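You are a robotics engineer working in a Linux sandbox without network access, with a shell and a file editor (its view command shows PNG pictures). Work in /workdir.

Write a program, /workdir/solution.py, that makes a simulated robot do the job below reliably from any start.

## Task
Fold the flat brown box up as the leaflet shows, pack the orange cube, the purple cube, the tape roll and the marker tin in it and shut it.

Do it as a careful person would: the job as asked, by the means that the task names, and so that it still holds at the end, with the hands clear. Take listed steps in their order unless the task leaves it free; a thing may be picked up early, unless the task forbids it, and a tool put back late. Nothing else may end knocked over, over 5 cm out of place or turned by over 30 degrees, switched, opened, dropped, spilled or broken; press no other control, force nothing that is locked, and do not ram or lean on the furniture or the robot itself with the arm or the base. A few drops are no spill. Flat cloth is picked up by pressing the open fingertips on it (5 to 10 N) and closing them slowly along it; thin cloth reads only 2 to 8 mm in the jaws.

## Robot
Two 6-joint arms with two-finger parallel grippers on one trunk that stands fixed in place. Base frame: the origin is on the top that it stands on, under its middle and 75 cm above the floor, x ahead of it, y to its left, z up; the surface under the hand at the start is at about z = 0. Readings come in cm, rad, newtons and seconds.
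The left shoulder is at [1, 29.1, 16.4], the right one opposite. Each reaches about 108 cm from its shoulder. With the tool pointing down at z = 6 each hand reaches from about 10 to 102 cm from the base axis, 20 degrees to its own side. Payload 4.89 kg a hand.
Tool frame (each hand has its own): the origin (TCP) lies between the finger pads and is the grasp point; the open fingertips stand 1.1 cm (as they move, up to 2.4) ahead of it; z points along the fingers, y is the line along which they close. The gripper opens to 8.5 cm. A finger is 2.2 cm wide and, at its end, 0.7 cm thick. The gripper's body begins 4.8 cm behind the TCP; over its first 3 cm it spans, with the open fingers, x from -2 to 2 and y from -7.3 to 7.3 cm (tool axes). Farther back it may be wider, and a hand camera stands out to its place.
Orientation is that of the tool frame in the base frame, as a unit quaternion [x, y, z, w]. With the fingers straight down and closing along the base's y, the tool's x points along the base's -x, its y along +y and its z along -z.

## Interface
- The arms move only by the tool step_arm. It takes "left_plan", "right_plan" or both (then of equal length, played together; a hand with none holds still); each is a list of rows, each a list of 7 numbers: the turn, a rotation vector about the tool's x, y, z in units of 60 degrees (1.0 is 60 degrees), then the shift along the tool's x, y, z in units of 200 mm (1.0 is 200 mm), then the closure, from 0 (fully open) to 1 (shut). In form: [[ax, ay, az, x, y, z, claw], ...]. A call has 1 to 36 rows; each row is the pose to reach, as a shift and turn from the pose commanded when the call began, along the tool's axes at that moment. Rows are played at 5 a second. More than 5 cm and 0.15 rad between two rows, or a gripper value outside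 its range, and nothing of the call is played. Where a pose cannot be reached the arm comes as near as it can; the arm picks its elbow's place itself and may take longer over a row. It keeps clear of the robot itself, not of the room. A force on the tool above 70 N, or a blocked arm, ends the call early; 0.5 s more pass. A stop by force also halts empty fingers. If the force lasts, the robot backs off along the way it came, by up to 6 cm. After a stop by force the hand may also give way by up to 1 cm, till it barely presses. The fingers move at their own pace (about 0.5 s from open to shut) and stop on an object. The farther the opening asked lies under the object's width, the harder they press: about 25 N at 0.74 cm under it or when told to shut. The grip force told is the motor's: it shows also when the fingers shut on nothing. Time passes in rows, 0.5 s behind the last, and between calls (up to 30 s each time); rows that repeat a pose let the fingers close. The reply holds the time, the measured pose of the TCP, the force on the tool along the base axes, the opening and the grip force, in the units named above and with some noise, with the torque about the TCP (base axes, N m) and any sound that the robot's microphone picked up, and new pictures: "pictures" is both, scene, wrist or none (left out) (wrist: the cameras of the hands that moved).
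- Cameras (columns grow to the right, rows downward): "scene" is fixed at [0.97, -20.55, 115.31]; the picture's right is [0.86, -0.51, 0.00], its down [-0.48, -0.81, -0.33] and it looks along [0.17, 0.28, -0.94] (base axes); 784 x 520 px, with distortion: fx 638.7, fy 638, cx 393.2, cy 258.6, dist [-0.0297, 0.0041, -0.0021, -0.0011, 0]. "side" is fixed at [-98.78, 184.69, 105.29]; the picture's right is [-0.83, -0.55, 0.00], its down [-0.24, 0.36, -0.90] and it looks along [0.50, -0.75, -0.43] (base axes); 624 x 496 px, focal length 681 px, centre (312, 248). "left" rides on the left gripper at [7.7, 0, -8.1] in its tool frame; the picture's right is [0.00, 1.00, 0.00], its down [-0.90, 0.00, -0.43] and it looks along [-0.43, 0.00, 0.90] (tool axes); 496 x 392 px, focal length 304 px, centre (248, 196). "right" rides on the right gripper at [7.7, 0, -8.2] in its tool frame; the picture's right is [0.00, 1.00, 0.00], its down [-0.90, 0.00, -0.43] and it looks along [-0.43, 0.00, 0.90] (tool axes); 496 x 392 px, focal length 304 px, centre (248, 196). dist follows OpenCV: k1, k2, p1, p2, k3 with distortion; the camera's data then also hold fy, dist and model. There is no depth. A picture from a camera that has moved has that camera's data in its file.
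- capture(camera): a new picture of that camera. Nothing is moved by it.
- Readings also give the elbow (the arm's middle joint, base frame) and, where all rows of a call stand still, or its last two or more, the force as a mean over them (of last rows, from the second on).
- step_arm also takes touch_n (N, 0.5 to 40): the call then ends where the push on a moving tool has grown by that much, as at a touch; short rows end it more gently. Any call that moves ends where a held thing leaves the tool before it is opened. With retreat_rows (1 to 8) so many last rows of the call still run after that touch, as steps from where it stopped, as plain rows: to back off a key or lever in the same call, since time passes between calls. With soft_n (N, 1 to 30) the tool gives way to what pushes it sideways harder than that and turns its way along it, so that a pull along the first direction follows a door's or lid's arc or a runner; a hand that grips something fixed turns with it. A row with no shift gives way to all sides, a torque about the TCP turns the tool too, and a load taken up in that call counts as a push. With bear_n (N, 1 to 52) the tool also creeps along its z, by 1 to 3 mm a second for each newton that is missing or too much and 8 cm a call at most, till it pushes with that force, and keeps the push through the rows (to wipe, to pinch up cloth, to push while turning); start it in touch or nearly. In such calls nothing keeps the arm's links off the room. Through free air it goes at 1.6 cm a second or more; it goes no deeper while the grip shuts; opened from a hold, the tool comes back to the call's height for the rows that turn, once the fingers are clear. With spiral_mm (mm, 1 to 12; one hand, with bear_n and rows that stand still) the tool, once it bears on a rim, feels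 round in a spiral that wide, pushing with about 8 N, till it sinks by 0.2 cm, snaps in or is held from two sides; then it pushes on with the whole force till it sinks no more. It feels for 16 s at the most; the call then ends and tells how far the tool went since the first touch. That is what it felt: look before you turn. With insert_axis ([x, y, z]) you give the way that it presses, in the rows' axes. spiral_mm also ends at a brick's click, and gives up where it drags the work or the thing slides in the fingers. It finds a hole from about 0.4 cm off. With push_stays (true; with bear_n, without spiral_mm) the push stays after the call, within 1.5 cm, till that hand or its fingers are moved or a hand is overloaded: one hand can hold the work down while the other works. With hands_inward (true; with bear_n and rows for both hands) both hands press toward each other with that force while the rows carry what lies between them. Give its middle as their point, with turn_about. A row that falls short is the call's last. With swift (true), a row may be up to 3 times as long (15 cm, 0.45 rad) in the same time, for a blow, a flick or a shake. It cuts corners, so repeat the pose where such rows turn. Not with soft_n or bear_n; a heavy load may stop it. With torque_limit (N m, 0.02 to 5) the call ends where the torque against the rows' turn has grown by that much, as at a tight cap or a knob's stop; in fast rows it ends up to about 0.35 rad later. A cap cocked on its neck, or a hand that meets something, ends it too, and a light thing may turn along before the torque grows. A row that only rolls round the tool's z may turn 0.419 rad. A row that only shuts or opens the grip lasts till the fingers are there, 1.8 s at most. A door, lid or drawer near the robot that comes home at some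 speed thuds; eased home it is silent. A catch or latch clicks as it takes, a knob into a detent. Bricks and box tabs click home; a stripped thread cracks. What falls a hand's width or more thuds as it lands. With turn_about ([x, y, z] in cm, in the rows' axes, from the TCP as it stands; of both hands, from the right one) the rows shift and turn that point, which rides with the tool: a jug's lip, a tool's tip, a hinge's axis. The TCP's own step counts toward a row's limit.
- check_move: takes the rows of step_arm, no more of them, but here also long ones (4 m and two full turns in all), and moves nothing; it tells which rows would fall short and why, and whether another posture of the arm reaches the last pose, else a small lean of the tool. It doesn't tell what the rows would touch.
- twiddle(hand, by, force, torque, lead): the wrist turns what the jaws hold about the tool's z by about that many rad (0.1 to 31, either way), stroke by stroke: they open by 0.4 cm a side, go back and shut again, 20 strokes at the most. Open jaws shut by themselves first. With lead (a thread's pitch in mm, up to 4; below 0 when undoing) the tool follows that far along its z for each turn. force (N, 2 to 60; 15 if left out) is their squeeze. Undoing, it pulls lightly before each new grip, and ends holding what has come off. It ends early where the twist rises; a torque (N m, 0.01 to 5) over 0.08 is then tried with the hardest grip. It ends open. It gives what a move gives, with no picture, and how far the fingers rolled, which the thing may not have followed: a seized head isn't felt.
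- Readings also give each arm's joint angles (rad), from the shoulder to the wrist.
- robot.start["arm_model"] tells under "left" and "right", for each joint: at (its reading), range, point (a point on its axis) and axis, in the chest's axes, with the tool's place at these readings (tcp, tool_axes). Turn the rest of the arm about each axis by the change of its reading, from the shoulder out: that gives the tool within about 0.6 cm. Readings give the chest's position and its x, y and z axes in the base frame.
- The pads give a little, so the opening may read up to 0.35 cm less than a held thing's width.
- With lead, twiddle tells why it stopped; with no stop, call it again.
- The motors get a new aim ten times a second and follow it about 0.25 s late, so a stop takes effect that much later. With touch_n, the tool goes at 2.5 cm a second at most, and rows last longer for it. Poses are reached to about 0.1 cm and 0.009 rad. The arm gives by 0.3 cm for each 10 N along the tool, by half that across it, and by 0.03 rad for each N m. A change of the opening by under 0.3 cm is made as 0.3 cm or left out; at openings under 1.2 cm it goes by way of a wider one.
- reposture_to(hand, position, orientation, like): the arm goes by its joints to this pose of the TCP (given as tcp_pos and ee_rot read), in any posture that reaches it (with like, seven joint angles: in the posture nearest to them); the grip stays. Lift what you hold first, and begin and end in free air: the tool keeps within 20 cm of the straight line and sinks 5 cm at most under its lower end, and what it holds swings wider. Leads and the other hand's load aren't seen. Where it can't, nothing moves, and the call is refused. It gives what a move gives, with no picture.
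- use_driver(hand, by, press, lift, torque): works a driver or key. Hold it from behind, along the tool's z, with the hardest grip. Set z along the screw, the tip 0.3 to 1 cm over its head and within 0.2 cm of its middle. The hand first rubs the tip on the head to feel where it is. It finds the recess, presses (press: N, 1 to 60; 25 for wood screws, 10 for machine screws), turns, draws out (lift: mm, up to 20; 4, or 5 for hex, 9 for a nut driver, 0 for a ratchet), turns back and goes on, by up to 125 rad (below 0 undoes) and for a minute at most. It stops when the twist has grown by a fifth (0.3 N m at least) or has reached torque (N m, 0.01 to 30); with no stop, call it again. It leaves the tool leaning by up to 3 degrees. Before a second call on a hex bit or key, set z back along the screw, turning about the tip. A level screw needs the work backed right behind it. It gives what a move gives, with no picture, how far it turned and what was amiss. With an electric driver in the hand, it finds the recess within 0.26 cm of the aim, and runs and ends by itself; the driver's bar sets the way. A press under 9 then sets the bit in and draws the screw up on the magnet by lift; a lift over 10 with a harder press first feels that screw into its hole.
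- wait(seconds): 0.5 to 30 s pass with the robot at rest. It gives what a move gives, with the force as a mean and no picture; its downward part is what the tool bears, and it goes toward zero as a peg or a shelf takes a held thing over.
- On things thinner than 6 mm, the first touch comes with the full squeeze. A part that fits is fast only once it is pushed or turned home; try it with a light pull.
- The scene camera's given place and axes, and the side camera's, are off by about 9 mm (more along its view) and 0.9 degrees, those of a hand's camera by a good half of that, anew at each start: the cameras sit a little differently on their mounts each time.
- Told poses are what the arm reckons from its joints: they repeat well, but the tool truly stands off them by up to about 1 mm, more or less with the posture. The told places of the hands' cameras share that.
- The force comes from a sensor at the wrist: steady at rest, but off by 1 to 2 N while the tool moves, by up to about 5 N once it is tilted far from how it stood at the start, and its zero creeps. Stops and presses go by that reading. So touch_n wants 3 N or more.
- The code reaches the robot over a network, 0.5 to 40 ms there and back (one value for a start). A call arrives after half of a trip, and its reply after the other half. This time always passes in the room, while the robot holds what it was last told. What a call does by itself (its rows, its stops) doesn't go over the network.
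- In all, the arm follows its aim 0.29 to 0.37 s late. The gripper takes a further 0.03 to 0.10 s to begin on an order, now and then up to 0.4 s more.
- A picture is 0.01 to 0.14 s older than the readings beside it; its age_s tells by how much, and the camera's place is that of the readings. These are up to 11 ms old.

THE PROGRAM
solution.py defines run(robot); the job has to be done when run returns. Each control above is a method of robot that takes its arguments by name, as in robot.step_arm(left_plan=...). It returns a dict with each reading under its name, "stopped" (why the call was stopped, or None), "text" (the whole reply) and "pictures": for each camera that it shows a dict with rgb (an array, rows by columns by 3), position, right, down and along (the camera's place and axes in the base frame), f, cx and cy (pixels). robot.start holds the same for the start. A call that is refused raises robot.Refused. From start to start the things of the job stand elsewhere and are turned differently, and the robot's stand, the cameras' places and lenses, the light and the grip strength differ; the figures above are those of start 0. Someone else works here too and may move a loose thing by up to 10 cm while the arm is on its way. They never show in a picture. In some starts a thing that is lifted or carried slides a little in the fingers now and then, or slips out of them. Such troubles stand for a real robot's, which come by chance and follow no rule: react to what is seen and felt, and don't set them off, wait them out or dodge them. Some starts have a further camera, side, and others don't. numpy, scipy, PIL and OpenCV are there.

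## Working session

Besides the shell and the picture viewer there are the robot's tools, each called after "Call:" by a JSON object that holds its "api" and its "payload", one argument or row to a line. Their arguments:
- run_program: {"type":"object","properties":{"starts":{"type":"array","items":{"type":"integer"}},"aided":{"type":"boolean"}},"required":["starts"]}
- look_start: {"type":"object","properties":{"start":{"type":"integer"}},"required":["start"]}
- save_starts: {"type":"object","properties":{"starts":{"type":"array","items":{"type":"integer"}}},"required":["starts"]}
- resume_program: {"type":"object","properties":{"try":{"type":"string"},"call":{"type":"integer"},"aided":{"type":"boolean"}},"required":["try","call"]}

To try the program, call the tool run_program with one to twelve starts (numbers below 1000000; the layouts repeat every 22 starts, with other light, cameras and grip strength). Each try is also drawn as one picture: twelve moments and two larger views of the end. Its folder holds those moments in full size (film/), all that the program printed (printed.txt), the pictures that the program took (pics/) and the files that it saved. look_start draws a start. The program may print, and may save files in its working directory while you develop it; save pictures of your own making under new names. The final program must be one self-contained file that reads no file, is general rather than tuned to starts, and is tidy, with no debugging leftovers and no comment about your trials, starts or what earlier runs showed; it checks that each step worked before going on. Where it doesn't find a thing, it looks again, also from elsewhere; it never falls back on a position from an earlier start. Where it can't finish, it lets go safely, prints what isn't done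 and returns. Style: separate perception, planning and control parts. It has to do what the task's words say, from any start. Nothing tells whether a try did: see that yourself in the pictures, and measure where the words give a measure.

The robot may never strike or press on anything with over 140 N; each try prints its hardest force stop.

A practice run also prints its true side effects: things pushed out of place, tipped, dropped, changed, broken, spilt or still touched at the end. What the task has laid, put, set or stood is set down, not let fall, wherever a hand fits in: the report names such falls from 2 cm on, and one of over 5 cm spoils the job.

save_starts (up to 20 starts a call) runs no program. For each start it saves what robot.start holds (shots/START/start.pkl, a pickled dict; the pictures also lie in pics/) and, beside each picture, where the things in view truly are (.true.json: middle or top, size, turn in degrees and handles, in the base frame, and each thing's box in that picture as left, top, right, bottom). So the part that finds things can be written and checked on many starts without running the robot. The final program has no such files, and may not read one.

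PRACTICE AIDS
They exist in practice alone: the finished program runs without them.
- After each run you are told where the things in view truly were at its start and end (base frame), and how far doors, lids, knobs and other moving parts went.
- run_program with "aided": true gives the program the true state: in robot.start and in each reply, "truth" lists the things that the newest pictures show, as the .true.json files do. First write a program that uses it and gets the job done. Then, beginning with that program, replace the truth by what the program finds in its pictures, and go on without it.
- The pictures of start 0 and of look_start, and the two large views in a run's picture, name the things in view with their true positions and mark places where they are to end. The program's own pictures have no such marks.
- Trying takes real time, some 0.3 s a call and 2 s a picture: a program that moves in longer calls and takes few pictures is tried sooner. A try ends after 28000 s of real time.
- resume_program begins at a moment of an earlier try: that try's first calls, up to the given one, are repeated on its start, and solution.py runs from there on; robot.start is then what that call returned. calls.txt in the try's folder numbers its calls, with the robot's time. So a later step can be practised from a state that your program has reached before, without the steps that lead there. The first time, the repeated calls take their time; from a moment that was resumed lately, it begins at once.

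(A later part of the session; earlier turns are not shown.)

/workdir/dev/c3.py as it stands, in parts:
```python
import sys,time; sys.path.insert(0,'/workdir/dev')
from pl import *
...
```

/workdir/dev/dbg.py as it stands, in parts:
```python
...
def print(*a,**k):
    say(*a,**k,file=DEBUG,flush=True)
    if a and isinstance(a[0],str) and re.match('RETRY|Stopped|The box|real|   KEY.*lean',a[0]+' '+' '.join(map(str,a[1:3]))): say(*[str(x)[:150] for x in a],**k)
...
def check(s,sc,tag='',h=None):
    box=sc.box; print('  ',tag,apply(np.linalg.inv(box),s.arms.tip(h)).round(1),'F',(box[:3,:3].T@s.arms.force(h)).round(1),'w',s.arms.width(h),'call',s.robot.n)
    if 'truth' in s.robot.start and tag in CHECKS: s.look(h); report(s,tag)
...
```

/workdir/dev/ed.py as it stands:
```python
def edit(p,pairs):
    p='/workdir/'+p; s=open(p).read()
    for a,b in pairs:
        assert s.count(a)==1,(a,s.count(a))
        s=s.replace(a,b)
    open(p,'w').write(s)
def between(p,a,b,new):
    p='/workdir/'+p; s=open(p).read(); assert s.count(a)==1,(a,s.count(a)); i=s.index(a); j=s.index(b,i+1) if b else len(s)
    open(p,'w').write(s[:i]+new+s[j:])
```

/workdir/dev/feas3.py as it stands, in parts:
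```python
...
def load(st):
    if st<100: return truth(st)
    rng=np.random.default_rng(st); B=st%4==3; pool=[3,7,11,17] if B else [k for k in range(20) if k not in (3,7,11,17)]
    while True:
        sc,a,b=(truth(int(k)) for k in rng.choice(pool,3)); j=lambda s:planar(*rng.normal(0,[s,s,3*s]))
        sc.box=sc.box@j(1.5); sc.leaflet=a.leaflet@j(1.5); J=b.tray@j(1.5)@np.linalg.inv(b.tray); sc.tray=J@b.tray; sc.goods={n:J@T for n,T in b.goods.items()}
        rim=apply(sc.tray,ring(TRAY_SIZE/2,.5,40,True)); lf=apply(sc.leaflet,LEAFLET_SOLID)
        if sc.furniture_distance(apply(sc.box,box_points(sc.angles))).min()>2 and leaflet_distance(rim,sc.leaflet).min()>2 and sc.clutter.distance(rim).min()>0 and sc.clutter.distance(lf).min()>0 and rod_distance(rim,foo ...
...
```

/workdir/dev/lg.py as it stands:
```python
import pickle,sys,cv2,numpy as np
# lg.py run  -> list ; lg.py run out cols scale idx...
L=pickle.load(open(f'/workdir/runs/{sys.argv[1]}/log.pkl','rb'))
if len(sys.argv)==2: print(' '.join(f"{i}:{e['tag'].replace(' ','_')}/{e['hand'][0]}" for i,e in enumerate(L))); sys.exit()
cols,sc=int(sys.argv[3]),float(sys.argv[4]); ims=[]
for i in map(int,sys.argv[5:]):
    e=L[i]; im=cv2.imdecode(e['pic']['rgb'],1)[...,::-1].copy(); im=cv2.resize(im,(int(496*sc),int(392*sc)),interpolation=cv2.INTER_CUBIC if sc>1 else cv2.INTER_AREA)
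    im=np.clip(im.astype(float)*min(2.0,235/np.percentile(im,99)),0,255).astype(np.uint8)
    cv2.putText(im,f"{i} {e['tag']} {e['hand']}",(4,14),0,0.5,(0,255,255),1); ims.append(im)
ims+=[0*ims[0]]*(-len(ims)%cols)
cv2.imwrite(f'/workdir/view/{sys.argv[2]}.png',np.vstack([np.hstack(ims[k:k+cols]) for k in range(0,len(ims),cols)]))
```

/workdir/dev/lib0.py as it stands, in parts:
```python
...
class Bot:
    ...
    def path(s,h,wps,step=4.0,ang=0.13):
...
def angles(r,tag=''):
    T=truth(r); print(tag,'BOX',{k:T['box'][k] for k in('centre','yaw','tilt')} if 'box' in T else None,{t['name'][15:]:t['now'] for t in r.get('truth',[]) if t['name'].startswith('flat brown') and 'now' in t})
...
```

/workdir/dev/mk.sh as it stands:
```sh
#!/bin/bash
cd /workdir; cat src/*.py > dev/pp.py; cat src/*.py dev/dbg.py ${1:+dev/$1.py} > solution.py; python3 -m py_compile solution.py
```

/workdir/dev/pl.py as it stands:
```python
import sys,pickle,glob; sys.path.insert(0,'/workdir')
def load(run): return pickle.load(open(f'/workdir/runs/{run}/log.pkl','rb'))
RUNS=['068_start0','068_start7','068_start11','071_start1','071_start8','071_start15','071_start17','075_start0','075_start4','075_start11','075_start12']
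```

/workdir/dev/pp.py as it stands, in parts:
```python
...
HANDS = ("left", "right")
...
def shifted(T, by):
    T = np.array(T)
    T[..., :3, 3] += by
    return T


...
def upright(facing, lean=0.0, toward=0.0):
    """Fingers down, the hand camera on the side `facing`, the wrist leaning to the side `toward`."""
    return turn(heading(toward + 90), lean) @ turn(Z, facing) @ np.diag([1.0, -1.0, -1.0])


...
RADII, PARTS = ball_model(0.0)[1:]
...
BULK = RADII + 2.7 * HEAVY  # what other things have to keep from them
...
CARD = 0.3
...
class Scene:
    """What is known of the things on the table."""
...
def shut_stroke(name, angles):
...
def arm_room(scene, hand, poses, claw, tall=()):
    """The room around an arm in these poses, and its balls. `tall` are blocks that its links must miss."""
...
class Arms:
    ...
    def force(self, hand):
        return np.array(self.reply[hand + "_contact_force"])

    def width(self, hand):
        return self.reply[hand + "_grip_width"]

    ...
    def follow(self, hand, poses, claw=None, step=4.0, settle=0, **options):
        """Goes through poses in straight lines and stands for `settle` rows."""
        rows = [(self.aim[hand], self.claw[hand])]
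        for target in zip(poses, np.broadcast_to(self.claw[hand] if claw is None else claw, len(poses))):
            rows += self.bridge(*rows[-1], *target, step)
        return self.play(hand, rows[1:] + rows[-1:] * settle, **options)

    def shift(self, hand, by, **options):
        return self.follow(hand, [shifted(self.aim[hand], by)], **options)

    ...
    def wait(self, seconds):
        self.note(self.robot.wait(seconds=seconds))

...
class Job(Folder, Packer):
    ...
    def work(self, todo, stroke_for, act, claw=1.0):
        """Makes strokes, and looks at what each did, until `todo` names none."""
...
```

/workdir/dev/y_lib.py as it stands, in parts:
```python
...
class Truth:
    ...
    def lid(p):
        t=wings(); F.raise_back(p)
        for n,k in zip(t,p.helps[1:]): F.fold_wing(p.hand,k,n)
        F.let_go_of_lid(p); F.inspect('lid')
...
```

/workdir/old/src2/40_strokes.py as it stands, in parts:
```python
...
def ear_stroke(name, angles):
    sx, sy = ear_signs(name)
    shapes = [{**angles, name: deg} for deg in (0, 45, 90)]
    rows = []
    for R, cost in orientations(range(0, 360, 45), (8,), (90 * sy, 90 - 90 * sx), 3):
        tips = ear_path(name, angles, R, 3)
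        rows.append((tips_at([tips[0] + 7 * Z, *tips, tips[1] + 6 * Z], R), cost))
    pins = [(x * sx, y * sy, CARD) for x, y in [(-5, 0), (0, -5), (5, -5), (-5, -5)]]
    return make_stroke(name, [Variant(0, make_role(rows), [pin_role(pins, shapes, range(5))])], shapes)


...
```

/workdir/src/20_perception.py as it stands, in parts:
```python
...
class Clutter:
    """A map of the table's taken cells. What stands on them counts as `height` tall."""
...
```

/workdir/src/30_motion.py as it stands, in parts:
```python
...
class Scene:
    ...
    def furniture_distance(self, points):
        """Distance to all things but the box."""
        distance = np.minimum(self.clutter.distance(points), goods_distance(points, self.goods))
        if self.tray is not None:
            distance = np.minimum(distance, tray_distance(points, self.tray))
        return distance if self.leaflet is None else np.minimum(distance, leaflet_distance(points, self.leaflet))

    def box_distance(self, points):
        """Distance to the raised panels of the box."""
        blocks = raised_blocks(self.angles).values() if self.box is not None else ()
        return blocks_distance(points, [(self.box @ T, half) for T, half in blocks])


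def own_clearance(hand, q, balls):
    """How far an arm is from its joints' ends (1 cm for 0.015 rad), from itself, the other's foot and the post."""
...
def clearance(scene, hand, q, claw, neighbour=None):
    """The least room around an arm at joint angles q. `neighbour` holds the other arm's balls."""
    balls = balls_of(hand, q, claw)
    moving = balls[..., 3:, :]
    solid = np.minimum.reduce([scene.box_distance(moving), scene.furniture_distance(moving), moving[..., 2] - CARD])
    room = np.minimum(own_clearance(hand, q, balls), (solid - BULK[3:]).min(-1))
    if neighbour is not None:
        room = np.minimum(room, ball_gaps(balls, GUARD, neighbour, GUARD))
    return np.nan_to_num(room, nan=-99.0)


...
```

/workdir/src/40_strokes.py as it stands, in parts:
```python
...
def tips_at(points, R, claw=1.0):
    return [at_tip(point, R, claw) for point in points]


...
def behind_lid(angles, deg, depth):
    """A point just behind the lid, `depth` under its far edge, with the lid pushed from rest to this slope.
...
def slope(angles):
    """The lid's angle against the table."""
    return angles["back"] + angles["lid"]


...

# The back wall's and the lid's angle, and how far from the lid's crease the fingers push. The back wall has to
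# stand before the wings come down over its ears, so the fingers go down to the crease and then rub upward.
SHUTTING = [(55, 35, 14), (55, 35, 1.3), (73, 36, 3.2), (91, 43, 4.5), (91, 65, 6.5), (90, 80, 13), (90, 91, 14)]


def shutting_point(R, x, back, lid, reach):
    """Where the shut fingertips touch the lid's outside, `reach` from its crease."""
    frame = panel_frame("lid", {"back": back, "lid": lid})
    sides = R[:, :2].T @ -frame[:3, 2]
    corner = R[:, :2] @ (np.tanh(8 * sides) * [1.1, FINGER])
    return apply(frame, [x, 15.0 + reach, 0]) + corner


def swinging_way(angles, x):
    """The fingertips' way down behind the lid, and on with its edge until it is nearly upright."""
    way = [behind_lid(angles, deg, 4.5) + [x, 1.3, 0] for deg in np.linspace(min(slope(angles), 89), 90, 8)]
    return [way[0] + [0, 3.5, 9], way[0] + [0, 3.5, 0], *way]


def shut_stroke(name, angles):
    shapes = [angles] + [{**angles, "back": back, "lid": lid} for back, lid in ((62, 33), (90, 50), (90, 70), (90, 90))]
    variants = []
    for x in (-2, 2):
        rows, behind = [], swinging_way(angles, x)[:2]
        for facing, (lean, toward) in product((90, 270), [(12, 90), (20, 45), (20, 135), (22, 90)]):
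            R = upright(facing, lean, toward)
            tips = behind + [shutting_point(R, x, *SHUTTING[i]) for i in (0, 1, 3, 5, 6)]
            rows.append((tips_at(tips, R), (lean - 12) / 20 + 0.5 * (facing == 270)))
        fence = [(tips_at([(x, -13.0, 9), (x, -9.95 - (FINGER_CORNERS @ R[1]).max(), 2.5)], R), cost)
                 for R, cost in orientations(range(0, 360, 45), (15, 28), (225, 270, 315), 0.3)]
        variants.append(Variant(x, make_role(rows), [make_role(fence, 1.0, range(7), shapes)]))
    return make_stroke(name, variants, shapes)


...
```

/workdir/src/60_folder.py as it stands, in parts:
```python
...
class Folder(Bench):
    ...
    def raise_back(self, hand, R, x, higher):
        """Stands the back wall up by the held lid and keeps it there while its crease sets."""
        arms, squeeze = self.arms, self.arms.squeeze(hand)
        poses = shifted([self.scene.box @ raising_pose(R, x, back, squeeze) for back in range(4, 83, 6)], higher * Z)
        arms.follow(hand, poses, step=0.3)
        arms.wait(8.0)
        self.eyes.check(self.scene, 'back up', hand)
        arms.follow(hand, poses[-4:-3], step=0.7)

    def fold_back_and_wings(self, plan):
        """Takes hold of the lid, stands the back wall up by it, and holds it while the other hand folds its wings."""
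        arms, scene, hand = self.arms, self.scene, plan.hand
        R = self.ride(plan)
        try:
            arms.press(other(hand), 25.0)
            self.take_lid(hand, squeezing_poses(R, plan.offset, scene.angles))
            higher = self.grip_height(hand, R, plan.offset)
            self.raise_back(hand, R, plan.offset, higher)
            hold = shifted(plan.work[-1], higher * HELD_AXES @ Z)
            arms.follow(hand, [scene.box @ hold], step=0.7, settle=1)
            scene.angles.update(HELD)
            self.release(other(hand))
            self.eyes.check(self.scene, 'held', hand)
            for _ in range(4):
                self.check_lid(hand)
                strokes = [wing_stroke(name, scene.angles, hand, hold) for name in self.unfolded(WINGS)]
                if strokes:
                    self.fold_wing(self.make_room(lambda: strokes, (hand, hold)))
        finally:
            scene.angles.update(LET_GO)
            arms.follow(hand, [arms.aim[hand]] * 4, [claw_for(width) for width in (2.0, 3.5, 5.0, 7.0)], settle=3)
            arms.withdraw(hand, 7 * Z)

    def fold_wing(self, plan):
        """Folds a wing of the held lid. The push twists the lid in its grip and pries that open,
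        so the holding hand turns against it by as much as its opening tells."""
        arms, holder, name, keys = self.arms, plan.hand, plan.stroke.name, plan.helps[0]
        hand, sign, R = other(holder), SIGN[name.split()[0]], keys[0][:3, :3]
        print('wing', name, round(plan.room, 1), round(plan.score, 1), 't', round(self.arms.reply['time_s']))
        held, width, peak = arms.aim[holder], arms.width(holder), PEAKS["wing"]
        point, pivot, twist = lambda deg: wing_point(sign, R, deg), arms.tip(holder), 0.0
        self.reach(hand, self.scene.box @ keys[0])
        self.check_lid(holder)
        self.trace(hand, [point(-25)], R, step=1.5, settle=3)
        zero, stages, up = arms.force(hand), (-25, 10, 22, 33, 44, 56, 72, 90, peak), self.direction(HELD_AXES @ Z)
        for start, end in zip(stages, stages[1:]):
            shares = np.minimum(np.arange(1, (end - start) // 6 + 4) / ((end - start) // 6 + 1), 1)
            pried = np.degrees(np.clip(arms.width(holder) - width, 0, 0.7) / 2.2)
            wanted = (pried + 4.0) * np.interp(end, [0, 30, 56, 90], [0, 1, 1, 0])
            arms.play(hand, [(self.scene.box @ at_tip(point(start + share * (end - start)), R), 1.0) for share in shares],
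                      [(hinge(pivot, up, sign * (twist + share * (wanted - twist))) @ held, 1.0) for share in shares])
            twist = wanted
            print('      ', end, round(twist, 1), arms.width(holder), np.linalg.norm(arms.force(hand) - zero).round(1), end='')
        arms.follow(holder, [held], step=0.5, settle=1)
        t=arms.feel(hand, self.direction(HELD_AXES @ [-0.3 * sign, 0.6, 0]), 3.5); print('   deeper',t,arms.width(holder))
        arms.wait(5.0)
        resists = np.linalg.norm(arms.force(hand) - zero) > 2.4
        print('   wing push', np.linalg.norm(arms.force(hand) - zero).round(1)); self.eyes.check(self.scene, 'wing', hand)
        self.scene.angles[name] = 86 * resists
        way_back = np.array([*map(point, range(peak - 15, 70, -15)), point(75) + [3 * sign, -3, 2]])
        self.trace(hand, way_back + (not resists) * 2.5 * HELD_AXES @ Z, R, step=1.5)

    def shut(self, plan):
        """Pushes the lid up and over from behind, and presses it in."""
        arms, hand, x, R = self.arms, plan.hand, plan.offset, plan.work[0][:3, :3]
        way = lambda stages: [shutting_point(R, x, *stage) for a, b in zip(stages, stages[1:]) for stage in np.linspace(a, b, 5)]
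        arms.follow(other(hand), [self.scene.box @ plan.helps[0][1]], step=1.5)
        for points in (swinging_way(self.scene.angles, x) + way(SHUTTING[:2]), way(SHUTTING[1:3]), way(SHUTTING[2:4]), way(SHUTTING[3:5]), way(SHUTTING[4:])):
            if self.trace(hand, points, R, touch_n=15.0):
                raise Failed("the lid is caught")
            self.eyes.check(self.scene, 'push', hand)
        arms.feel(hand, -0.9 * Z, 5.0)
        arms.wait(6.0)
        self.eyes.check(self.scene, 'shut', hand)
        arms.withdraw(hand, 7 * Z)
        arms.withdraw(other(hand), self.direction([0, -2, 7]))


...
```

```bash
cd /workdir && for d in runs/093_*; do echo == $d; grep -E "^   grip|back up|held|height" $d/debug.txt | cut -c1-200 | head -8; done; echo; sed -n '/plan shut/,$p' runs/093_start39/debug.txt | cut -c1-200 | head -40;  sed -n '/plan shut/,$p' runs/093_start34/debug.txt | cut -c1-200 | head -40
```

```text
== runs/093_start20
   grip 0.84 17.7
   back up [ 2.1  9.6 20.1] F [-0.1  5.7 -1.9] w 1.23 call 325
      T back up LBE=90.0 err=(0.1, 0.3, 0, 0) flap=166.6 lid=-2.7
   held [ 2.  17.  18.4] F [-0.5 -0.1 -1. ] w 0.8 call 329
      T held err=(0.1, -0.0, 0, 0) flap=172.0 lid=26.2
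== runs/093_start21
== runs/093_start23
   grip 0.88 28.6
   back up [-0.   9.7 20. ] F [0.2 7.8 2.2] w 0.99 call 316
      T back up err=(-0.1, 0.3, 0, 0) flap=172.0 lid=-2.3
   held [ 0.  17.  18.2] F [ 0.5 -1.1  1.2] w 0.84 call 320
      T held err=(-0.2, 0.0, 0, 0) lid=29.1
== runs/093_start26
STOP stopped in row 4 (left hand): the held thing left the tool; the commanded pose is now the measured one [ 1.64 -0.46  2.31  1.68  1.61 -0.2 ] [ 1.08  0.42  2.    2.33  1.16 -1.82]
   grip 0.88 22.4
   back up [-0.   9.8 20.1] F [0.9 6.4 3. ] w 1.09 call 353
      T back up err=(-0.1, 0.3, 0, 0) flap=170.2 inner=88.0 lid=-2.9 rim=91.2
   held [ 0.  17.1 18.2] F [-0.2 -1.2 -0.1] w 0.83 call 357
      T held err=(0.0, -0.0, 0, 0) flap=172.0 lid=29.2
STOP stopped in row 4 (right hand): the held thing left the tool; the commanded pose is now the measured one [ 1.28 -0.6   1.81  1.13  1.88  0.25] [1.05 0.62 1.48 2.12 1.36 1.67]
RETRY the right hand's move ended early (stopped in row 4 (right hand): the held thing left the tool; the commanded pose is now the measured one)
== runs/093_start27
STOP stopped in row 5 (left hand): the held thing left the tool; the commanded pose is now the measured one [ 1.65 -0.33  2.2   1.52  1.64 -0.18] [ 1.08  0.42  2.    2.33  1.16 -1.8 ]
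   grip 0.92 3.7
   grip 0.88 11.4
   back up [-0.   9.7 20. ] F [ 0.8  7.3 -4. ] w 1.51 call 316
      T back up err=(-0.0, 0.1, -1, 0) flap=164.7 lid=-2.2
   held [-0.  17.1 18.4] F [0.6 1.7 0.4] w 0.88 call 320
      T held err=(0.1, -0.3, 0, 0) flap=172.0 lid=25.8
STOP stopped in row 6 (right hand): the held thing left the tool; the commanded pose is now the measured one [ 0.93 -0.76  1.92  1.35  1.82 -0.67] [0.92 0.43 1.83 2.26 1.57 1.92]
== runs/093_start29
== runs/093_start32
STOP stopped in row 5 (left hand): the held thing left the tool; the commanded pose is now the measured one [ 1.67 -0.31  2.24  1.58  1.63 -0.15] [ 1.08  0.42  1.99  2.32  1.16 -1.83]
   grip 0.88 38.8
   back up [-0.1  9.8 19.9] F [-2.3  6.4 -7.2] w 0.91 call 338
      T back up err=(0.1, 0.4, 0, 0) flap=172.0 lid=-3.2
   held [ 0.  17.1 18.4] F [ 0.6 -0.4 -0.4] w 0.88 call 342
      T held err=(0.0, -0.4, 0, 0) lid=26.9
== runs/093_start34
STOP stopped in row 5 (left hand): the held thing left the tool; the commanded pose is now the measured one [ 1.67 -0.32  2.22  1.57  1.63 -0.15] [ 1.08  0.42  2.    2.33  1.16 -1.81]
   grip 0.84 3.8
   grip 0.8 14.0
   back up [-0.   9.6 20.1] F [-1.4  4.3  0.9] w 1.72 call 323
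      T back up err=(0.1, 0.3, 0, 0) flap=157.5 inner=87.0 lid=34.3
   held [ 0.  17.1 18.2] F [-1.8 -0.7 -0.9] w 0.76 call 327
      T held err=(0.1, 0.2, 0, 0) flap=172.0 lid=46.2
== runs/093_start36
   grip 0.88 9.2
   grip 0.88 15.2
   back up [-0.1  9.9 19.9] F [ 0.3 10.4 -3.5] w 1.29 call 337
      T back up err=(0.1, 0.2, 0, 0) flap=170.3 inner=88.5 lid=-3.1 rim=90.6
   held [ 0.  17.1 18.4] F [1.1 0.5 1.4] w 0.88 call 341
      T held err=(0.2, -0.4, 1, 0) flap=172.0 lid=27.1
== runs/093_start38
   grip 0.88 24.2
   back up [ 0.   9.8 20.1] F [1.1 8.  1.7] w 1.12 call 318
      T back up err=(0.0, 0.1, 0, 0) flap=169.8 inner=88.4 lid=-2.3 rim=90.8
   held [ 0.  17.1 18.2] F [ 0.1 -1.3 -0.5] w 0.84 call 322
      T held err=(0.0, -0.0, 0, 0) flap=172.0 lid=29.6
== runs/093_start39
   grip 0.83 23.2
   back up [ 0.1  9.8 20. ] F [0.  8.8 3.1] w 1.01 call 330
      T back up err=(-0.1, 0.4, 0, 0) flap=171.0 inner=92.0 lid=-3.1 rim=87.2
   held [ 0.  17.  18.2] F [ 1.1 -0.5  1.8] w 0.83 call 334
      T held err=(-0.1, 0.0, 0, 0) lid=29.4
== runs/093_start41
   grip 0.88 32.5
   back up [-0.   9.7 19.9] F [ 0.1  6.7 -7.2] w 0.94 call 325
      T back up err=(-0.0, 0.6, -1, 0) flap=172.0 lid=-3.1
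   held [-0.  17.1 18.3] F [-0.4 -0.4 -1.3] w 0.88 call 329
      T held err=(0.2, -0.3, 0, 0) lid=26.3

plan shut left 1.5 1.3 off 2 z [-0.  -0.2 -1. ] t 1074
   confirm 1.0 0.86 110.0 0.17 0.4
      T confirm_box err=(0.1, 0.2, 0, 0)
   push [ 2.1 14.1  5.4] F [ 0.4 -0.6  0.6] w 0.0 call 445
      T push back=53.5 err=(0.1, 0.2, 0, 0) lid=44.3
   push [ 2.  11.6  7.8] F [ 0.1 -0.4  0.6] w 0.0 call 447
      T push LBE=88.0 RBE=88.1 back=68.9 err=(0.1, 0.2, 0, 0) lid=40.6
   push [2.1 7.9 8.4] F [0.3 0.4 0.6] w 0.0 call 449
      T push back=85.7 err=(0.1, 0.2, 0, 0) lid=49.4
   push [2.1 5.  7.7] F [ 0.7 -0.2  0.5] w 0.0 call 451
      T push RBE=90.0 Rwing=87.4 back=90.5 err=(0.1, 0.2, 0, 0) lid=64.8
   push [ 2.1 -5.1  5.3] F [ 1.1 -0.1  2.5] w 0.0 call 453
      T push Lwing=87.8 err=(0.1, 0.2, 0, 0) lid=90.2
   shut [ 2.1 -5.1  5. ] F [ 0.6 -1.1  1.3] w 0.0 call 456
      T shut err=(0.1, 0.2, 0, 0) lid=91.8
   view left 0.77 0
   fit 1.0 0.96 87.5 {'back': 90, 'lid': 90}
     = find_box True call 461 log 88 ([21.1, -6.9], 15)
      T find_box err=(0.1, -0.1, 0, 0)
The box is folded, packed and shut.
real 1341.550458908081
plan shut left 1.5 1.3 off -2 z [-0.  -0.2 -1. ] t 1039
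   confirm 1.0 0.91 150.5 0.25 0.1
      T confirm_box err=(0.1, 0.1, 0, 0)
   push [-2.1 14.1  5.5] F [-0.4  3.   4.3] w 0.0 call 443
      T push back=30.6 err=(0.1, 0.1, 0, 0) lid=80.9
   push [-2.  11.8  7.9] F [0.1 9.8 1. ] w 0.0 call 445
      T push LBE=86.8 RBE=86.9 back=52.2 err=(0.1, 0.4, 0, 2) lid=65.1
RETRY the lid is caught
   view left 0.79 0
   fit 1.0 0.94 112.5 {'back': 38, 'lid': 68}
     = find_box True call 451 log 83 ([25.5, 15.1], 85)
      T find_box err=(0.1, -0.1, 0, 0) lid=69.9 rim=91.7
plan shut left 1.5 1.3 off -2 z [-0.  -0.2 -1. ] t 1077
   confirm 1.0 0.84 121.5 0.03 0.0
      T confirm_box err=(0.1, -0.1, 0, 0)
   push [-2.1 14.2  5.4] F [0.4 0.6 1.9] w 0.0 call 459
      T push LBE=84.9 Lwing=79.9 RBE=85.0 back=35.6 err=(0.1, -0.1, 0, 0) lid=77.6
   push [-2.1 11.9  7.8] F [0.1 8.  0.8] w 0.0 call 461
      T push LBE=86.6 Lwing=77.7 RBE=86.7 back=50.4 err=(0.0, 0.4, 0, 1) lid=66.7
   push [-2.1  8.1  8.4] F [0.  7.6 2.6] w 0.0 call 463
      T push LBE=88.8 Lwing=47.7 RBE=103.3 back=77.9 err=(0.0, 0.4, 0, 0) lid=57.6
   push [-2.   5.   7.8] F [-0.5  1.1  1.2] w 0.0 call 465
      T push Lwing=19.1 back=85.5 err=(0.1, 0.2, 0, 0) lid=70.4
   push [-2.1 -5.   5.5] F [1.  3.2 8.8] w 0.0 call 467
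      T push Lwing=-19.5 err=(0.1, -0.0, 0, 0) lid=92.4
   shut [-2.1 -5.   5.5] F [ 0.5 -0.6  1.6] w 0.0 call 470
      T shut err=(0.1, 0.1, 0, 0)
   view left 0.8 0
   fit 0.63 0.9 109.0 {'back': 89, 'lid': 40}
     = find_box False call 475 log 92 ([25.5, 15.1], 85)
      T find_box Lwing=3.5 err=(0.1, -0.0, 0, 0) lid=79.9
   view left 0.79 0
   fit 0.77 0.93 222.0 {'back': 89, 'lid': 41}
     = find_box True call 477 log 93 ([25.4, 14.0], 85)
      T find_box err=(-1.0, 0.1, 0, 0)
plan shut left 1.5 1.3 off -2 z [-0.  -0.2 -1. ] t 1134
   confirm 0.58 0.88 109.5 0.21 0.2
     = confirm_box False call 481 log 95 ([25.4, 14.0], 85)
      T confirm_box err=(-1.0, 0.1, 0, 0)
   view right 0.83 0
```

```bash
cd /workdir && cp -r src src_093 && cat > dev/tmp.py <<'EOF'
import sys; sys.path.insert(0,'/workdir/dev')
from ed import *
edit('src/30_motion.py',[('''    solid = np.minimum.reduce([scene.box_distance(moving), scene.furniture_distance(moving), moving[..., 2] - CARD])
    room = np.minimum(own_clearance(hand, q, balls), (solid - BULK[3:]).min(-1))
''','''    room = np.minimum(np.minimum(scene.box_distance(moving), moving[..., 2] - CARD) - BULK[3:],
                      scene.furniture_distance(moving) - RADII[3:]).min(-1)
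    room = np.minimum(room, own_clearance(hand, q, balls))
''')])
between('src/40_strokes.py',"# The back wall's and the lid's angle, and how far from","def shutting_point",'''# The back wall's and the lid's angle, and how far from the lid's crease the fingers push. The back wall has to
# stand before the wings come down over its ears, so the fingers begin under the crease and then rub upward.
SHUTTING = [(68, 22, -1.0), (77, 27, 0.0), (88, 35, 2.0), (91, 43, 4.5), (91, 65, 6.5), (90, 80, 13), (90, 91, 14)]


''')
between('src/40_strokes.py',"def swinging_way","def shut_stroke",'''def shutting_way(R, x, angles):
    """The fingertips' way behind the lid, on with it until it is upright, down past its crease, and over the box."""
    back = min(angles["back"], 60)
    stages = [(back, 90 - back, -1.0), *SHUTTING]
    swung = [behind_lid(angles, deg, 4.5) + [x, 1.3, 0] for deg in np.linspace(min(slope(angles), 89), 90, 8)]
    pushed = [shutting_point(R, x, *stage) for a, b in zip(stages, stages[1:]) for stage in np.linspace(a, b, 5)]
    return np.array([swung[0] + [0, 3.5, 9], swung[0] + [0, 3.5, 0], *swung, pushed[0] + [0, 0.4, 5], pushed[0] + 0.4 * Y, *pushed])


''')
edit('src/40_strokes.py',[('''        rows, behind = [], swinging_way(angles, x)[:2]
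''','''        rows = []
'''),('''            tips = behind + [shutting_point(R, x, *SHUTTING[i]) for i in (0, 1, 3, 5, 6)]
            rows.append((tips_at(tips, R), (lean - 12) / 20 + 0.5 * (facing == 270)))
''','''            tips = shutting_way(R, x, angles)[[0, 1, 9, 11, 31, -6, -1]]
            rows.append((tips_at(tips, R), (lean - 12) / 20 + 0.5 * (facing == 270)))
''')])
edit('src/60_folder.py',[('''        way = lambda stages: [shutting_point(R, x, *stage) for a, b in zip(stages, stages[1:]) for stage in np.linspace(a, b, 5)]
''',''),('''        for points in (swinging_way(self.scene.angles, x) + way(SHUTTING[:2]), way(SHUTTING[1:3]), way(SHUTTING[2:4]), way(SHUTTING[3:5]), way(SHUTTING[4:])):
''','''        for points in np.split(shutting_way(R, x, self.scene.angles), [10, 12, 17, 22, 27, 32, 37]):
'''),
('''        """Stands the back wall up by the held lid and keeps it there while its crease sets."""
''','''        """Stands the back wall up by the held lid, pulls both straight and keeps them so while their creases set.
        Returns by how much the fingers have slid up the lid."""
'''),
('''        arms.follow(hand, poses, step=0.3)
        arms.wait(8.0)
        self.eyes.check(self.scene, 'back up', hand)
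        arms.follow(hand, poses[-4:-3], step=0.7)
''','''        arms.follow(hand, poses, step=0.3, settle=2)
        pulled = 0.0
        while pulled < 1.4 and arms.force(hand)[2] > -4.0:
            print('   pull', pulled, arms.force(hand), arms.width(hand))
            arms.shift(hand, 0.25 * Z, settle=2)
            pulled += 0.25
        arms.wait(8.0)
        self.eyes.check(self.scene, 'back up', hand)
        slid = max(pulled - 0.4, 0.0)
        arms.follow(hand, shifted(poses[-4:-3], slid * Z), step=0.7)
        return slid
'''),
('''            self.raise_back(hand, R, plan.offset, higher)
''','''            higher += self.raise_back(hand, R, plan.offset, higher)
'''),
('''[-0.3 * sign, 0.6, 0]), 3.5); print('   deeper',t,arms.width(holder))
        arms.wait(5.0)
''','''[-0.3 * sign, 0.7, 0]), 9.0); print('   deeper',t,arms.width(holder),np.linalg.norm(arms.force(hand) - zero).round(1))
        arms.wait(14.0)
''')])
EOF
python3 dev/tmp.py && bash dev/mk.sh && cat dev/c3.py | head -40; python3 dev/lg.py 093_start23 | cut -c900-
```

```text
import sys,time; sys.path.insert(0,'/workdir/dev')
from pl import *
from pp import *
np.set_printoptions(precision=2,suppress=True,linewidth=220)
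def sight(e,mounts=None,neutral=None):
    p=dict(e['pic']); p['rgb']=cv2.imdecode(p['rgb'],1); r=e['reply']
    balls=[balls_of(h,np.delete(r[h+'_joint angles'],2),claw_for(r[h+'_grip_width'])) for h in HANDS]
    s=Sight(e['hand'],p,mounts[e['hand']] if mounts else np.eye(4),balls,neutral.get(e['hand']) if neutral is not None else None); s.rgb=p['rgb']
    if neutral is not None: neutral.setdefault(e['hand'],s.neutral)
    return s
def xyz(T): return np.array([*T[:2,3],yaw_of(T)])
def err(T,G,period=360): d=np.linalg.inv(G)@T; return np.array([*d[:2,3],wrap(yaw_of(d),period)])
def draw(o,fit,txt=''):
    s=o.sight; im=np.clip(s.rgb[...,::-1]*min(2,235/np.percentile(s.rgb,99)),0,255).astype('u1').copy(); im[o.evidence==0]=im[o.evidence==0]//2+np.array([40,0,0],'u1')
    c=o.evidence>0; im[c&~grown(c,-1)]=(255,255,0)
    if fit is not None:
        slabs=[apply(fit.box@panel_frame(n,fit.angles),SLABS[n]) for n in PANELS]; P,_,_,m,_=rim_misfits(o,slabs)
        for p,d in zip(s.pixels(s.local(P)),m): cv2.circle(im,tuple(p.round().astype(int).tolist()),1,(0,255,0) if abs(d)<.35 else (0,0,255),-1)
    cv2.putText(im,txt,(4,14),0,0.5,(0,255,255),1); return im
def sheet(ims,name,cols=4,sc=.95):
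    ims=[cv2.resize(i,None,fx=sc,fy=sc,interpolation=cv2.INTER_AREA) for i in ims]; ims+=[0*ims[0]]*(-len(ims)%cols)
    cv2.imwrite(f'/workdir/view/{name}.png',np.vstack([np.hstack(ims[k:k+cols]) for k in range(0,len(ims),cols)]))
FLAT=dict.fromkeys(PANELS,0.0)
if __name__=='__main__':
  for r in sys.argv[1:] or RUNS:
    L=load(r); N={}; es=[e for e in L if e['tag']=='survey']
    if not es: continue
    t=time.time(); S=[sight(e,None,N) for e in es]; g=L[len(es)]; t1=time.time()
    lf,m=find_pattern(S,'leaflet',planar(42,0,0),(24,42,45),(1.5,1.5,5)); t2=time.time()
    tr,mt=find_pattern(S,'tray',planar(28,0,0),(30,85,90),(2,2,9)); t3=time.time()
    print(r,len(S),'leaflet',err(lf,g['leaflet']),round(m,2),'tray',xyz(tr),xyz(g['tray']) if g['tray'] is not None else None,round(mt,2),np.diff([t,t1,t2,t3]))
    for n in GOODS:
        T,m=find_pattern(S,n,tr,(16,16,45*('cube' in n)),(.6,.6,10)); print('   ',n,err(T,g['goods'][n],90) if n in g['goods'] else xyz(T),round(m,2),end='')
    t4=time.time(); O=[card_outline(s,lf) for s in S]; C=box_candidates(O,FLAT,planar(25,0,0),(26,50,180),4); t5=time.time()
    F=[fit_box(O,c,FLAT,{}) for c in C]; f=max(F,key=lambda f:f.overlap); t6=time.time(); f2=fit_box(O,f.box,FLAT,{},loose_mounts=True)
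    print('\n    box',[round(k.overlap,2) for k in F],err(f.box,g['box']),round(f.agreement,2),'calib',err(f2.box,g['box']),round(f2.agreement,2),round(f2.overlap,3),np.diff([t3,t4,t5,t6]),flush=True)
    for s in S: s.pose=s.pose@f2.mounts[s.hand]
    sheet([draw(o,f2) for o in O],'a')
_box/r 65:put/r 66:take/r 67:confirm_box/r 68:put/r 69:confirm_box/r 70:inspect/r 71:take/l 72:confirm_box/l 73:put/l 74:take/l 75:search/l 76:take/l 77:search/l 78:take/l 79:search/l 80:take/l 81:search/l 82:take/l 83:search/l 84:take/l 85:confirm_box/l 86:put/l 87:count_goods/l 88:confirm_box/l 89:inspect/l 90:confirm_box/l 91:confirm_box/r 92:check/l 93:check/l 94:check/l 95:inspect/l 96:confirm_box/l 97:confirm_box/r 98:check/l 99:check/l 100:check/l 101:inspect/l 102:confirm_box/l 103:confirm_box/r 104:check/l 105:check/l 106:check/l 107:inspect/l 108:confirm_box/l 109:confirm_box/r 110:check/l 111:check/l 112:check/l 113:inspect/l
```

```bash
cd /workdir && python3 dev/res.py 086_start8 84 t_shut && bash dev/mk.sh state && python3 dev/lg.py 093_start23 a 4 0.8 74 75 76 77 78 82 83 84
```

```text
resume at call 462 confirm_box
```

Call:
{"api": "resume_program", "payload": {
  "try": "086_start8",
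  "call": 462,
  "aided": true
}}

```text
start 8: the program ran to its end; ended at 1177 s after 13 calls; force stops 0; side effects: none; picture: runs/094_start8/film.png
truly, at the start (base frame, cm): flat brown box middle [10.9, 21.5, 0.2], turned -23.0 degrees; orange cube middle [1.5, -16.3, 2.1], turned 23.0 degrees; flat brown box inside top [11.0, 21.6, 0.3], turned -23.0 degrees; purple cube middle [10.6, -13.7, 2.1], turned 11.0 degrees; marker tin middle [13.5, -23.8, 1.9], turned 16.0 degrees; test lamp switch middle [41.7, -41.1, 3.0], turned to 7.0 degrees (shut -7.0, open 7.0); violet test lamp middle [43.6, -38.6, 4.2], turned 142.0 degrees; tracker power switch middle [44.5, -55.0, 5.1], turned to -7.0 degrees (shut -7.0, open 7.0); flat box leaflet middle [47.3, 18.7, 13.3], turned -84.0 degrees; log key middle [44.5, -60.0, 4.8], slid to -0.0 (shut 0.0, open 0.5); blue marker box middle [66.5, -47.0, 3.4], turned -102.0 degrees; mailer box lid middle [74.0, 5.3, 7.5], turned to -0.0 degrees (shut 0.0, open 125.0); large mailer box middle [77.2, 5.2, 4.1], turned -91.0 degrees
truly, at the end (base frame, cm): flat brown box middle [28.8, -11.7, 0.2], turned 15.0 degrees; orange cube middle [26.2, -16.3, 2.0], turned 44.0 degrees; flat brown box inside top [28.8, -11.6, 0.3], turned 15.0 degrees; purple cube middle [33.5, -14.5, 2.0], turned 59.0 degrees; tape roll middle [24.4, -9.0, 1.3], turned 13.0 degrees; marker tin middle [31.5, -7.3, 1.8], turned -90.0 degrees; flat brown box lid flap middle [22.9, 11.0, 18.2], turned to 104.2 degrees (shut 90.0, open 0.0); flat brown box right lid wing middle [32.9, 8.5, 11.3], turned to 87.3 degrees (shut 90.0, open 0.0); flat brown box lid middle [23.8, 7.6, 9.9], turned to 29.8 degrees (shut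 90.0, open 0.0); flat brown box wall top middle [31.2, -21.0, 5.2], turned to 90.1 degrees (shut 90.0, open 0.0); flat brown box left lid wing middle [15.4, 4.0, 11.3], turned to 87.1 degrees (shut 90.0, open 0.0); flat brown box front wall middle [31.3, -21.3, 2.7], turned to 89.4 degrees (shut 90.0, open 0.0); flat brown box inner wall middle [31.1, -20.7, 2.7], turned to 89.1 degrees (shut 90.0, open 0.0); flat brown box right back ear middle [32.8, -0.5, 2.7], turned to 84.2 degrees (shut 90.0, open 0.0); flat brown box right side middle [37.9, -9.4, 2.7], turned to 89.3 degrees (shut 90.0, open 0.0); flat brown box back wall middle [25.7, 0.1, 1.2], turned to 24.5 degrees (shut 90.0, open 0.0)
truly, parts that move: test lamp switch turns from -7 (shut) to 7 (open) degrees: 7 at the start, 7 to 7 on the way, 7 at the end; tracker power switch turns from -7 (shut) to 7 (open) degrees: -7 at the start, -7 to -7 on the way, -7 at the end; log key slides from 0 (shut) to 5 (open) mm: -0 at the start, -0 to -0 on the way, -0 at the end; mailer box lid turns from 0 (shut) to 125 (open) degrees: -0 at the start, -0 to -0 on the way, -0 at the end; flat brown box wall top turns from 90 (shut) to 0 (open) degrees: 90.1 at the start, 90.1 to 90.1 on the way, 90.1 at the end; flat brown box front wall turns from 90 (shut) to 0 (open) degrees: 89.4 at the start, 89.4 to 89.4 on the way, 89.4 at the end; flat brown box inner wall turns from 90 (shut) to 0 (open) degrees: 89.1 at the start, 89.1 to 89.1 on the way, 89.1 at the end; flat brown box lid flap turns from 90 (shut) to 0 (open) degrees: 104.2 at the start, 104.2 to 104.2 on the way, 104.2 at the end
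RETRY there is no place with room for the shut
RETRY there is no place with room for the shut
RETRY there is no place with room for the shut
RETRY there is no place with room for the shut
FAILED shut: there is no place with room for the shut
real 141.83895802497864
```

View /workdir/view/a.png

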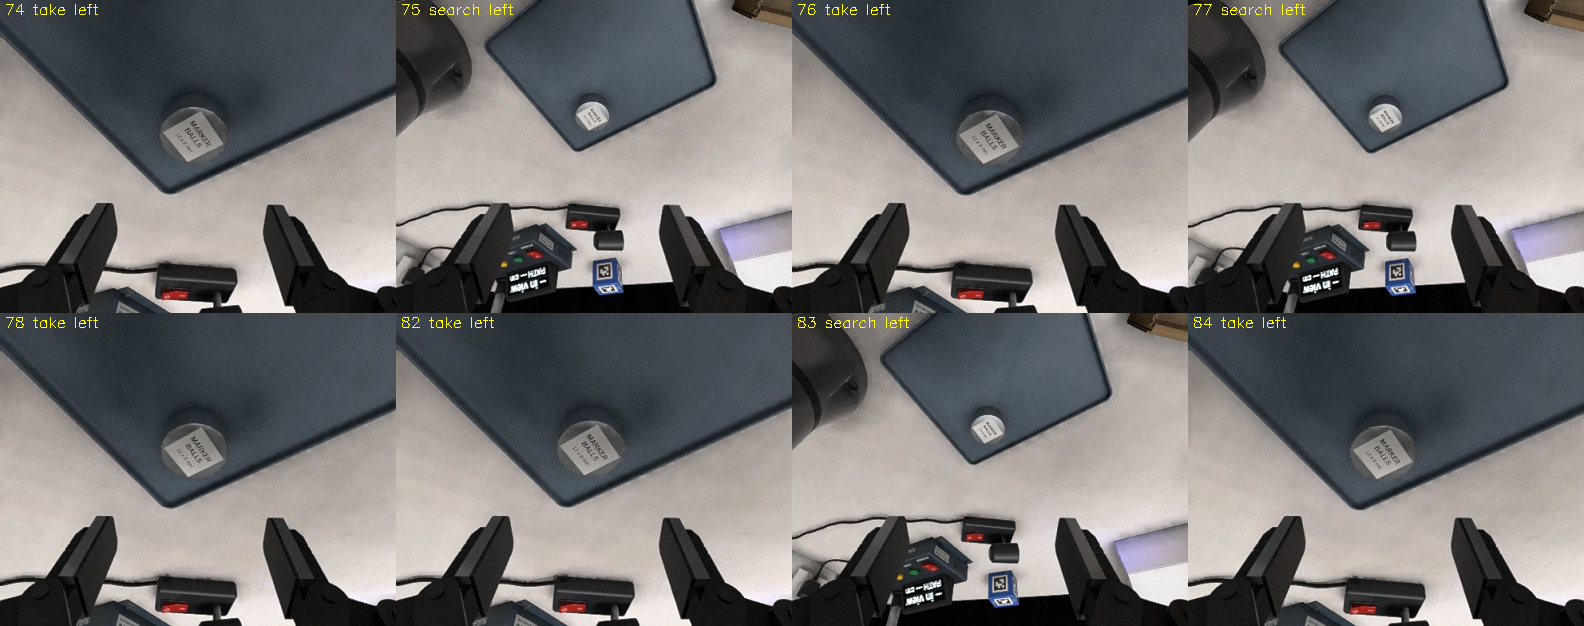

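```bash
cd /workdir && cat > dev/tmp.py <<'EOF'
import sys; sys.path.insert(0,'/workdir/dev')
from c3 import *
e=load('086_start8')[84]
sc=Scene(e['box'],{**Scene().angles,**e['angles']},e['leaflet'],e['tray'],Clutter(e['clutter'],9.0),e['goods'],e['packed'])
print(sc.angles)
st=shut_stroke('shut',sc.angles)
R=upright(90,12,90); w=shutting_way(R,2,sc.angles); print(len(w)); print(w.round(1).T)
for v in st.variants:
    print(len(v.work.poses),len(v.helps[0].poses))
    for h in HANDS:
        tall=[(sc.box@T,half) for T,half in st.tall]
        print(h,arm_room(sc,h,sc.box@v.work.poses,1.0,tall)[0].round(1))
EOF
OMP_NUM_THREADS=1 python3 dev/tmp.py
```

```text
{'floor': 0.0, 'front': 90, 'rim': 90, 'inner': 90, 'back': np.float64(26.536200161477527), 'lid': np.float64(28.819259118373665), 'flap': 104, 'right side': 84, 'right front ear': 84, 'right back ear': 84, 'right wing': np.int64(86), 'left side': 84, 'left front ear': 84, 'left back ear': 84, 'left wing': np.int64(86)}
47
[[ 2.   2.   2.   2.   2.   2.   2.   2.   2.   2.   2.   2.   2.   2.   2.   2.   2.   2.   2.   2.   2.   2.   2.   2.   2.   2.   2.   2.   2.   2.   2.   2.   2.   2.   2.   2.   2.   2.   2.   2.   2.   2.   2.
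   2.   2.   2.   2. ]
 [30.1 30.1 26.6 25.1 23.6 22.  20.3 18.4 16.7 15.2 16.1 16.1 15.7 15.2 14.6 13.9 13.  13.  12.9 12.7 12.5 12.3 12.3 11.9 11.4 10.8 10.2 10.2  9.7  9.1  8.5  7.9  7.9  7.2  6.5  5.7  4.9  4.9  3.2  1.2 -0.9 -3.2 -3.2
  -3.8 -4.4 -4.8 -5.1]
 [22.3 13.3 13.3 14.3 15.3 16.  16.7 17.2 17.6 17.8  6.2  1.2  1.2  2.   2.7  3.2  3.6  3.6  4.   4.3  4.6  4.9  4.9  5.5  6.   6.4  6.8  6.8  7.2  7.7  8.   8.4  8.4  8.4  8.3  8.1  7.8  7.8  8.   8.1  8.   7.7  7.7
   7.2  6.6  6.   5.4]]
8 43
left [[11.7  6.7 13.2 -0.2  3.2  4.2  1.7]
 [10.4  6.1 14.1 -1.1  2.7  4.4  1.7]
 [10.6  5.1 12.  -1.1  2.7  2.8  0. ]
 [ 7.9  2.8 13.6 -0.6  3.9  2.9  0.2]
 [12.4  8.  13.2 -0.2  3.2  4.2  1.7]
 [10.4  6.5 14.1 -1.1  2.7  4.4  1.7]
 [12.2  5.1 12.  -1.1  2.7  2.8  0. ]
 [ 8.7  3.5 13.6 -0.6  3.9  2.9  0.2]]
right [[ 9.6  8.5  9.4 -0.2  3.2  5.2  4.9]
 [ 9.5  9.1  9.3 -1.1  2.7  4.4  3.9]
 [ 9.7  7.3  9.5 -1.1  2.7  4.4  3.9]
 [ 9.7  6.7  9.5 -0.6  3.9  3.1  1.5]
 [ 9.6  9.6  9.4 -0.2  3.2  5.2  4.9]
 [ 9.5  9.5  9.3 -1.1  2.7  4.4  3.9]
 [ 9.2  9.7  9.5 -1.1  2.7  4.4  3.9]
 [ 9.2  9.7  9.5 -0.6  3.9  3.1  1.5]]
8 43
left [[12.2  8.7 13.2 -0.2  3.2  4.2  1.7]
 [10.3  8.2 14.1 -1.1  2.7  4.4  1.9]
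 [11.7  5.3 12.2 -1.1  2.7  2.4 -0.4]
 [ 9.7  4.7 13.7 -0.6  3.9  2.9  0.3]
 [12.2  8.9 13.2 -0.2  3.2  4.2  1.7]
 [10.3  8.2 14.1 -1.1  2.7  4.4  1.9]
 [12.3  5.3 12.2 -1.1  2.7  2.4 -0.4]
 [ 9.7  4.7 13.7 -0.6  3.9  2.9  0.3]]
right [[ 9.5  9.5  9.4 -0.2  3.2  5.2  4.9]
 [ 9.5  9.5  9.3 -1.1  2.7  4.4  3.9]
 [ 9.7  8.6  9.4 -1.3  2.7  4.4  3.9]
 [ 9.6  8.5  9.4 -0.6  3.9  3.1  1.5]
 [ 9.5  9.5  9.4 -0.2  3.2  5.2  4.9]
 [ 9.5  9.5  9.3 -1.1  2.7  4.4  3.9]
 [ 9.1  9.7  9.4 -1.3  2.7  4.4  3.9]
 [ 8.9  9.6  9.4 -0.6  3.9  3.1  1.5]]
```

```bash
cd /workdir && sed -i 's/\[\[0, 1, 9, 11, 31, -6, -1\]\]/[[0, 1, 9, 17, 31, -6, -1]]/' src/40_strokes.py && bash dev/mk.sh state && OMP_NUM_THREADS=1 python3 dev/tmp.py | sed -n 8,16p
```

```text
   7.2  6.6  6.   5.4]]
8 43
left [[11.7  6.7 13.2  3.2  3.2  4.2  1.7]
 [10.4  6.1 14.1  2.1  2.7  4.4  1.7]
 [10.6  5.1 12.   2.1  2.7  2.8  0. ]
 [ 7.9  2.8 13.6  0.9  3.9  2.9  0.2]
 [12.4  8.  13.2  3.2  3.2  4.2  1.7]
 [10.4  6.5 14.1  2.1  2.7  4.4  1.7]
 [12.2  5.1 12.   2.1  2.7  2.8  0. ]
```

Call:
{"api": "resume_program", "payload": {
  "try": "086_start8",
  "call": 462,
  "aided": true
}}

```text
start 8: the program ran to its end; ended at 1260 s after 66 calls; force stops 0; side effects: none; picture: runs/095_start8/film.png
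truly, at the start (base frame, cm): flat brown box middle [10.9, 21.5, 0.2], turned -23.0 degrees; orange cube middle [1.5, -16.3, 2.1], turned 23.0 degrees; flat brown box inside top [11.0, 21.6, 0.3], turned -23.0 degrees; purple cube middle [10.6, -13.7, 2.1], turned 11.0 degrees; marker tin middle [13.5, -23.8, 1.9], turned 16.0 degrees; test lamp switch middle [41.7, -41.1, 3.0], turned to 7.0 degrees (shut -7.0, open 7.0); violet test lamp middle [43.6, -38.6, 4.2], turned 142.0 degrees; tracker power switch middle [44.5, -55.0, 5.1], turned to -7.0 degrees (shut -7.0, open 7.0); flat box leaflet middle [47.3, 18.7, 13.3], turned -84.0 degrees; log key middle [44.5, -60.0, 4.8], slid to -0.0 (shut 0.0, open 0.5); blue marker box middle [66.5, -47.0, 3.4], turned -102.0 degrees; mailer box lid middle [74.0, 5.3, 7.5], turned to -0.0 degrees (shut 0.0, open 125.0); large mailer box middle [77.2, 5.2, 4.1], turned -91.0 degrees
truly, at the end (base frame, cm): flat brown box middle [44.0, -15.1, 0.2], turned 69.0 degrees; orange cube middle [49.9, -19.3, 2.0], turned 65.0 degrees; flat brown box inside top [43.8, -15.0, 0.3], turned 69.0 degrees; purple cube middle [53.5, -10.7, 2.0], turned 68.0 degrees; tape roll middle [46.5, -15.3, 1.3], turned 71.0 degrees; marker tin middle [51.3, -14.4, 1.8], turned -65.0 degrees; flat brown box left side middle [40.5, -23.9, 2.7], turned to 89.2 degrees (shut 90.0, open 0.0); flat brown box left back ear middle [32.4, -17.7, 2.7], turned to 84.0 degrees (shut 90.0, open 0.0); violet test lamp middle [43.6, -38.6, 4.2], turned 142.0 degrees; test lamp switch middle [41.7, -41.1, 3.0], turned to 7.0 degrees (shut -7.0, open 7.0); flat brown box left lid wing middle [19.8, -15.3, 7.1], turned to 86.8 degrees (shut 90.0, open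 0.0); flat brown box wall top middle [52.9, -18.6, 5.2], turned to 89.1 degrees (shut 90.0, open 0.0); flat brown box back wall middle [32.4, -10.5, 0.4], turned to 6.0 degrees (shut 90.0, open 0.0); flat brown box inner wall middle [52.6, -18.5, 2.7], turned to 90.0 degrees (shut 90.0, open 0.0); flat brown box lid flap middle [16.2, -4.1, 11.3], turned to 104.1 degrees (shut 90.0, open 0.0); flat brown box lid middle [22.5, -6.6, 5.3], turned to 23.1 degrees (shut 90.0, open 0.0)
truly, parts that move: test lamp switch turns from -7 (shut) to 7 (open) degrees: 7 at the start, 7 to 7 on the way, 7 at the end; tracker power switch turns from -7 (shut) to 7 (open) degrees: -7 at the start, -7 to -7 on the way, -7 at the end; log key slides from 0 (shut) to 5 (open) mm: -0 at the start, -0 to -0 on the way, -0 at the end; mailer box lid turns from 0 (shut) to 125 (open) degrees: -0 at the start, -0 to -0 on the way, -0 at the end; flat brown box wall top turns from 90 (shut) to 0 (open) degrees: 90.1 at the start, 89.1 to 90.1 on the way, 89.1 at the end; flat brown box front wall turns from 90 (shut) to 0 (open) degrees: 89.4 at the start, 89.4 to 89.6 on the way, 89.4 at the end; flat brown box inner wall turns from 90 (shut) to 0 (open) degrees: 89.1 at the start, 89.1 to 90 on the way, 90 at the end; flat brown box lid flap turns from 90 (shut) to 0 (open) degrees: 104.2 at the start, 104 to 156.7 on the way, 104.1 at the end
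RETRY the lid is caught
RETRY the lid is caught
RETRY the lid is caught
RETRY the lid is caught
FAILED shut: the lid is caught
real 279.28245091438293
```

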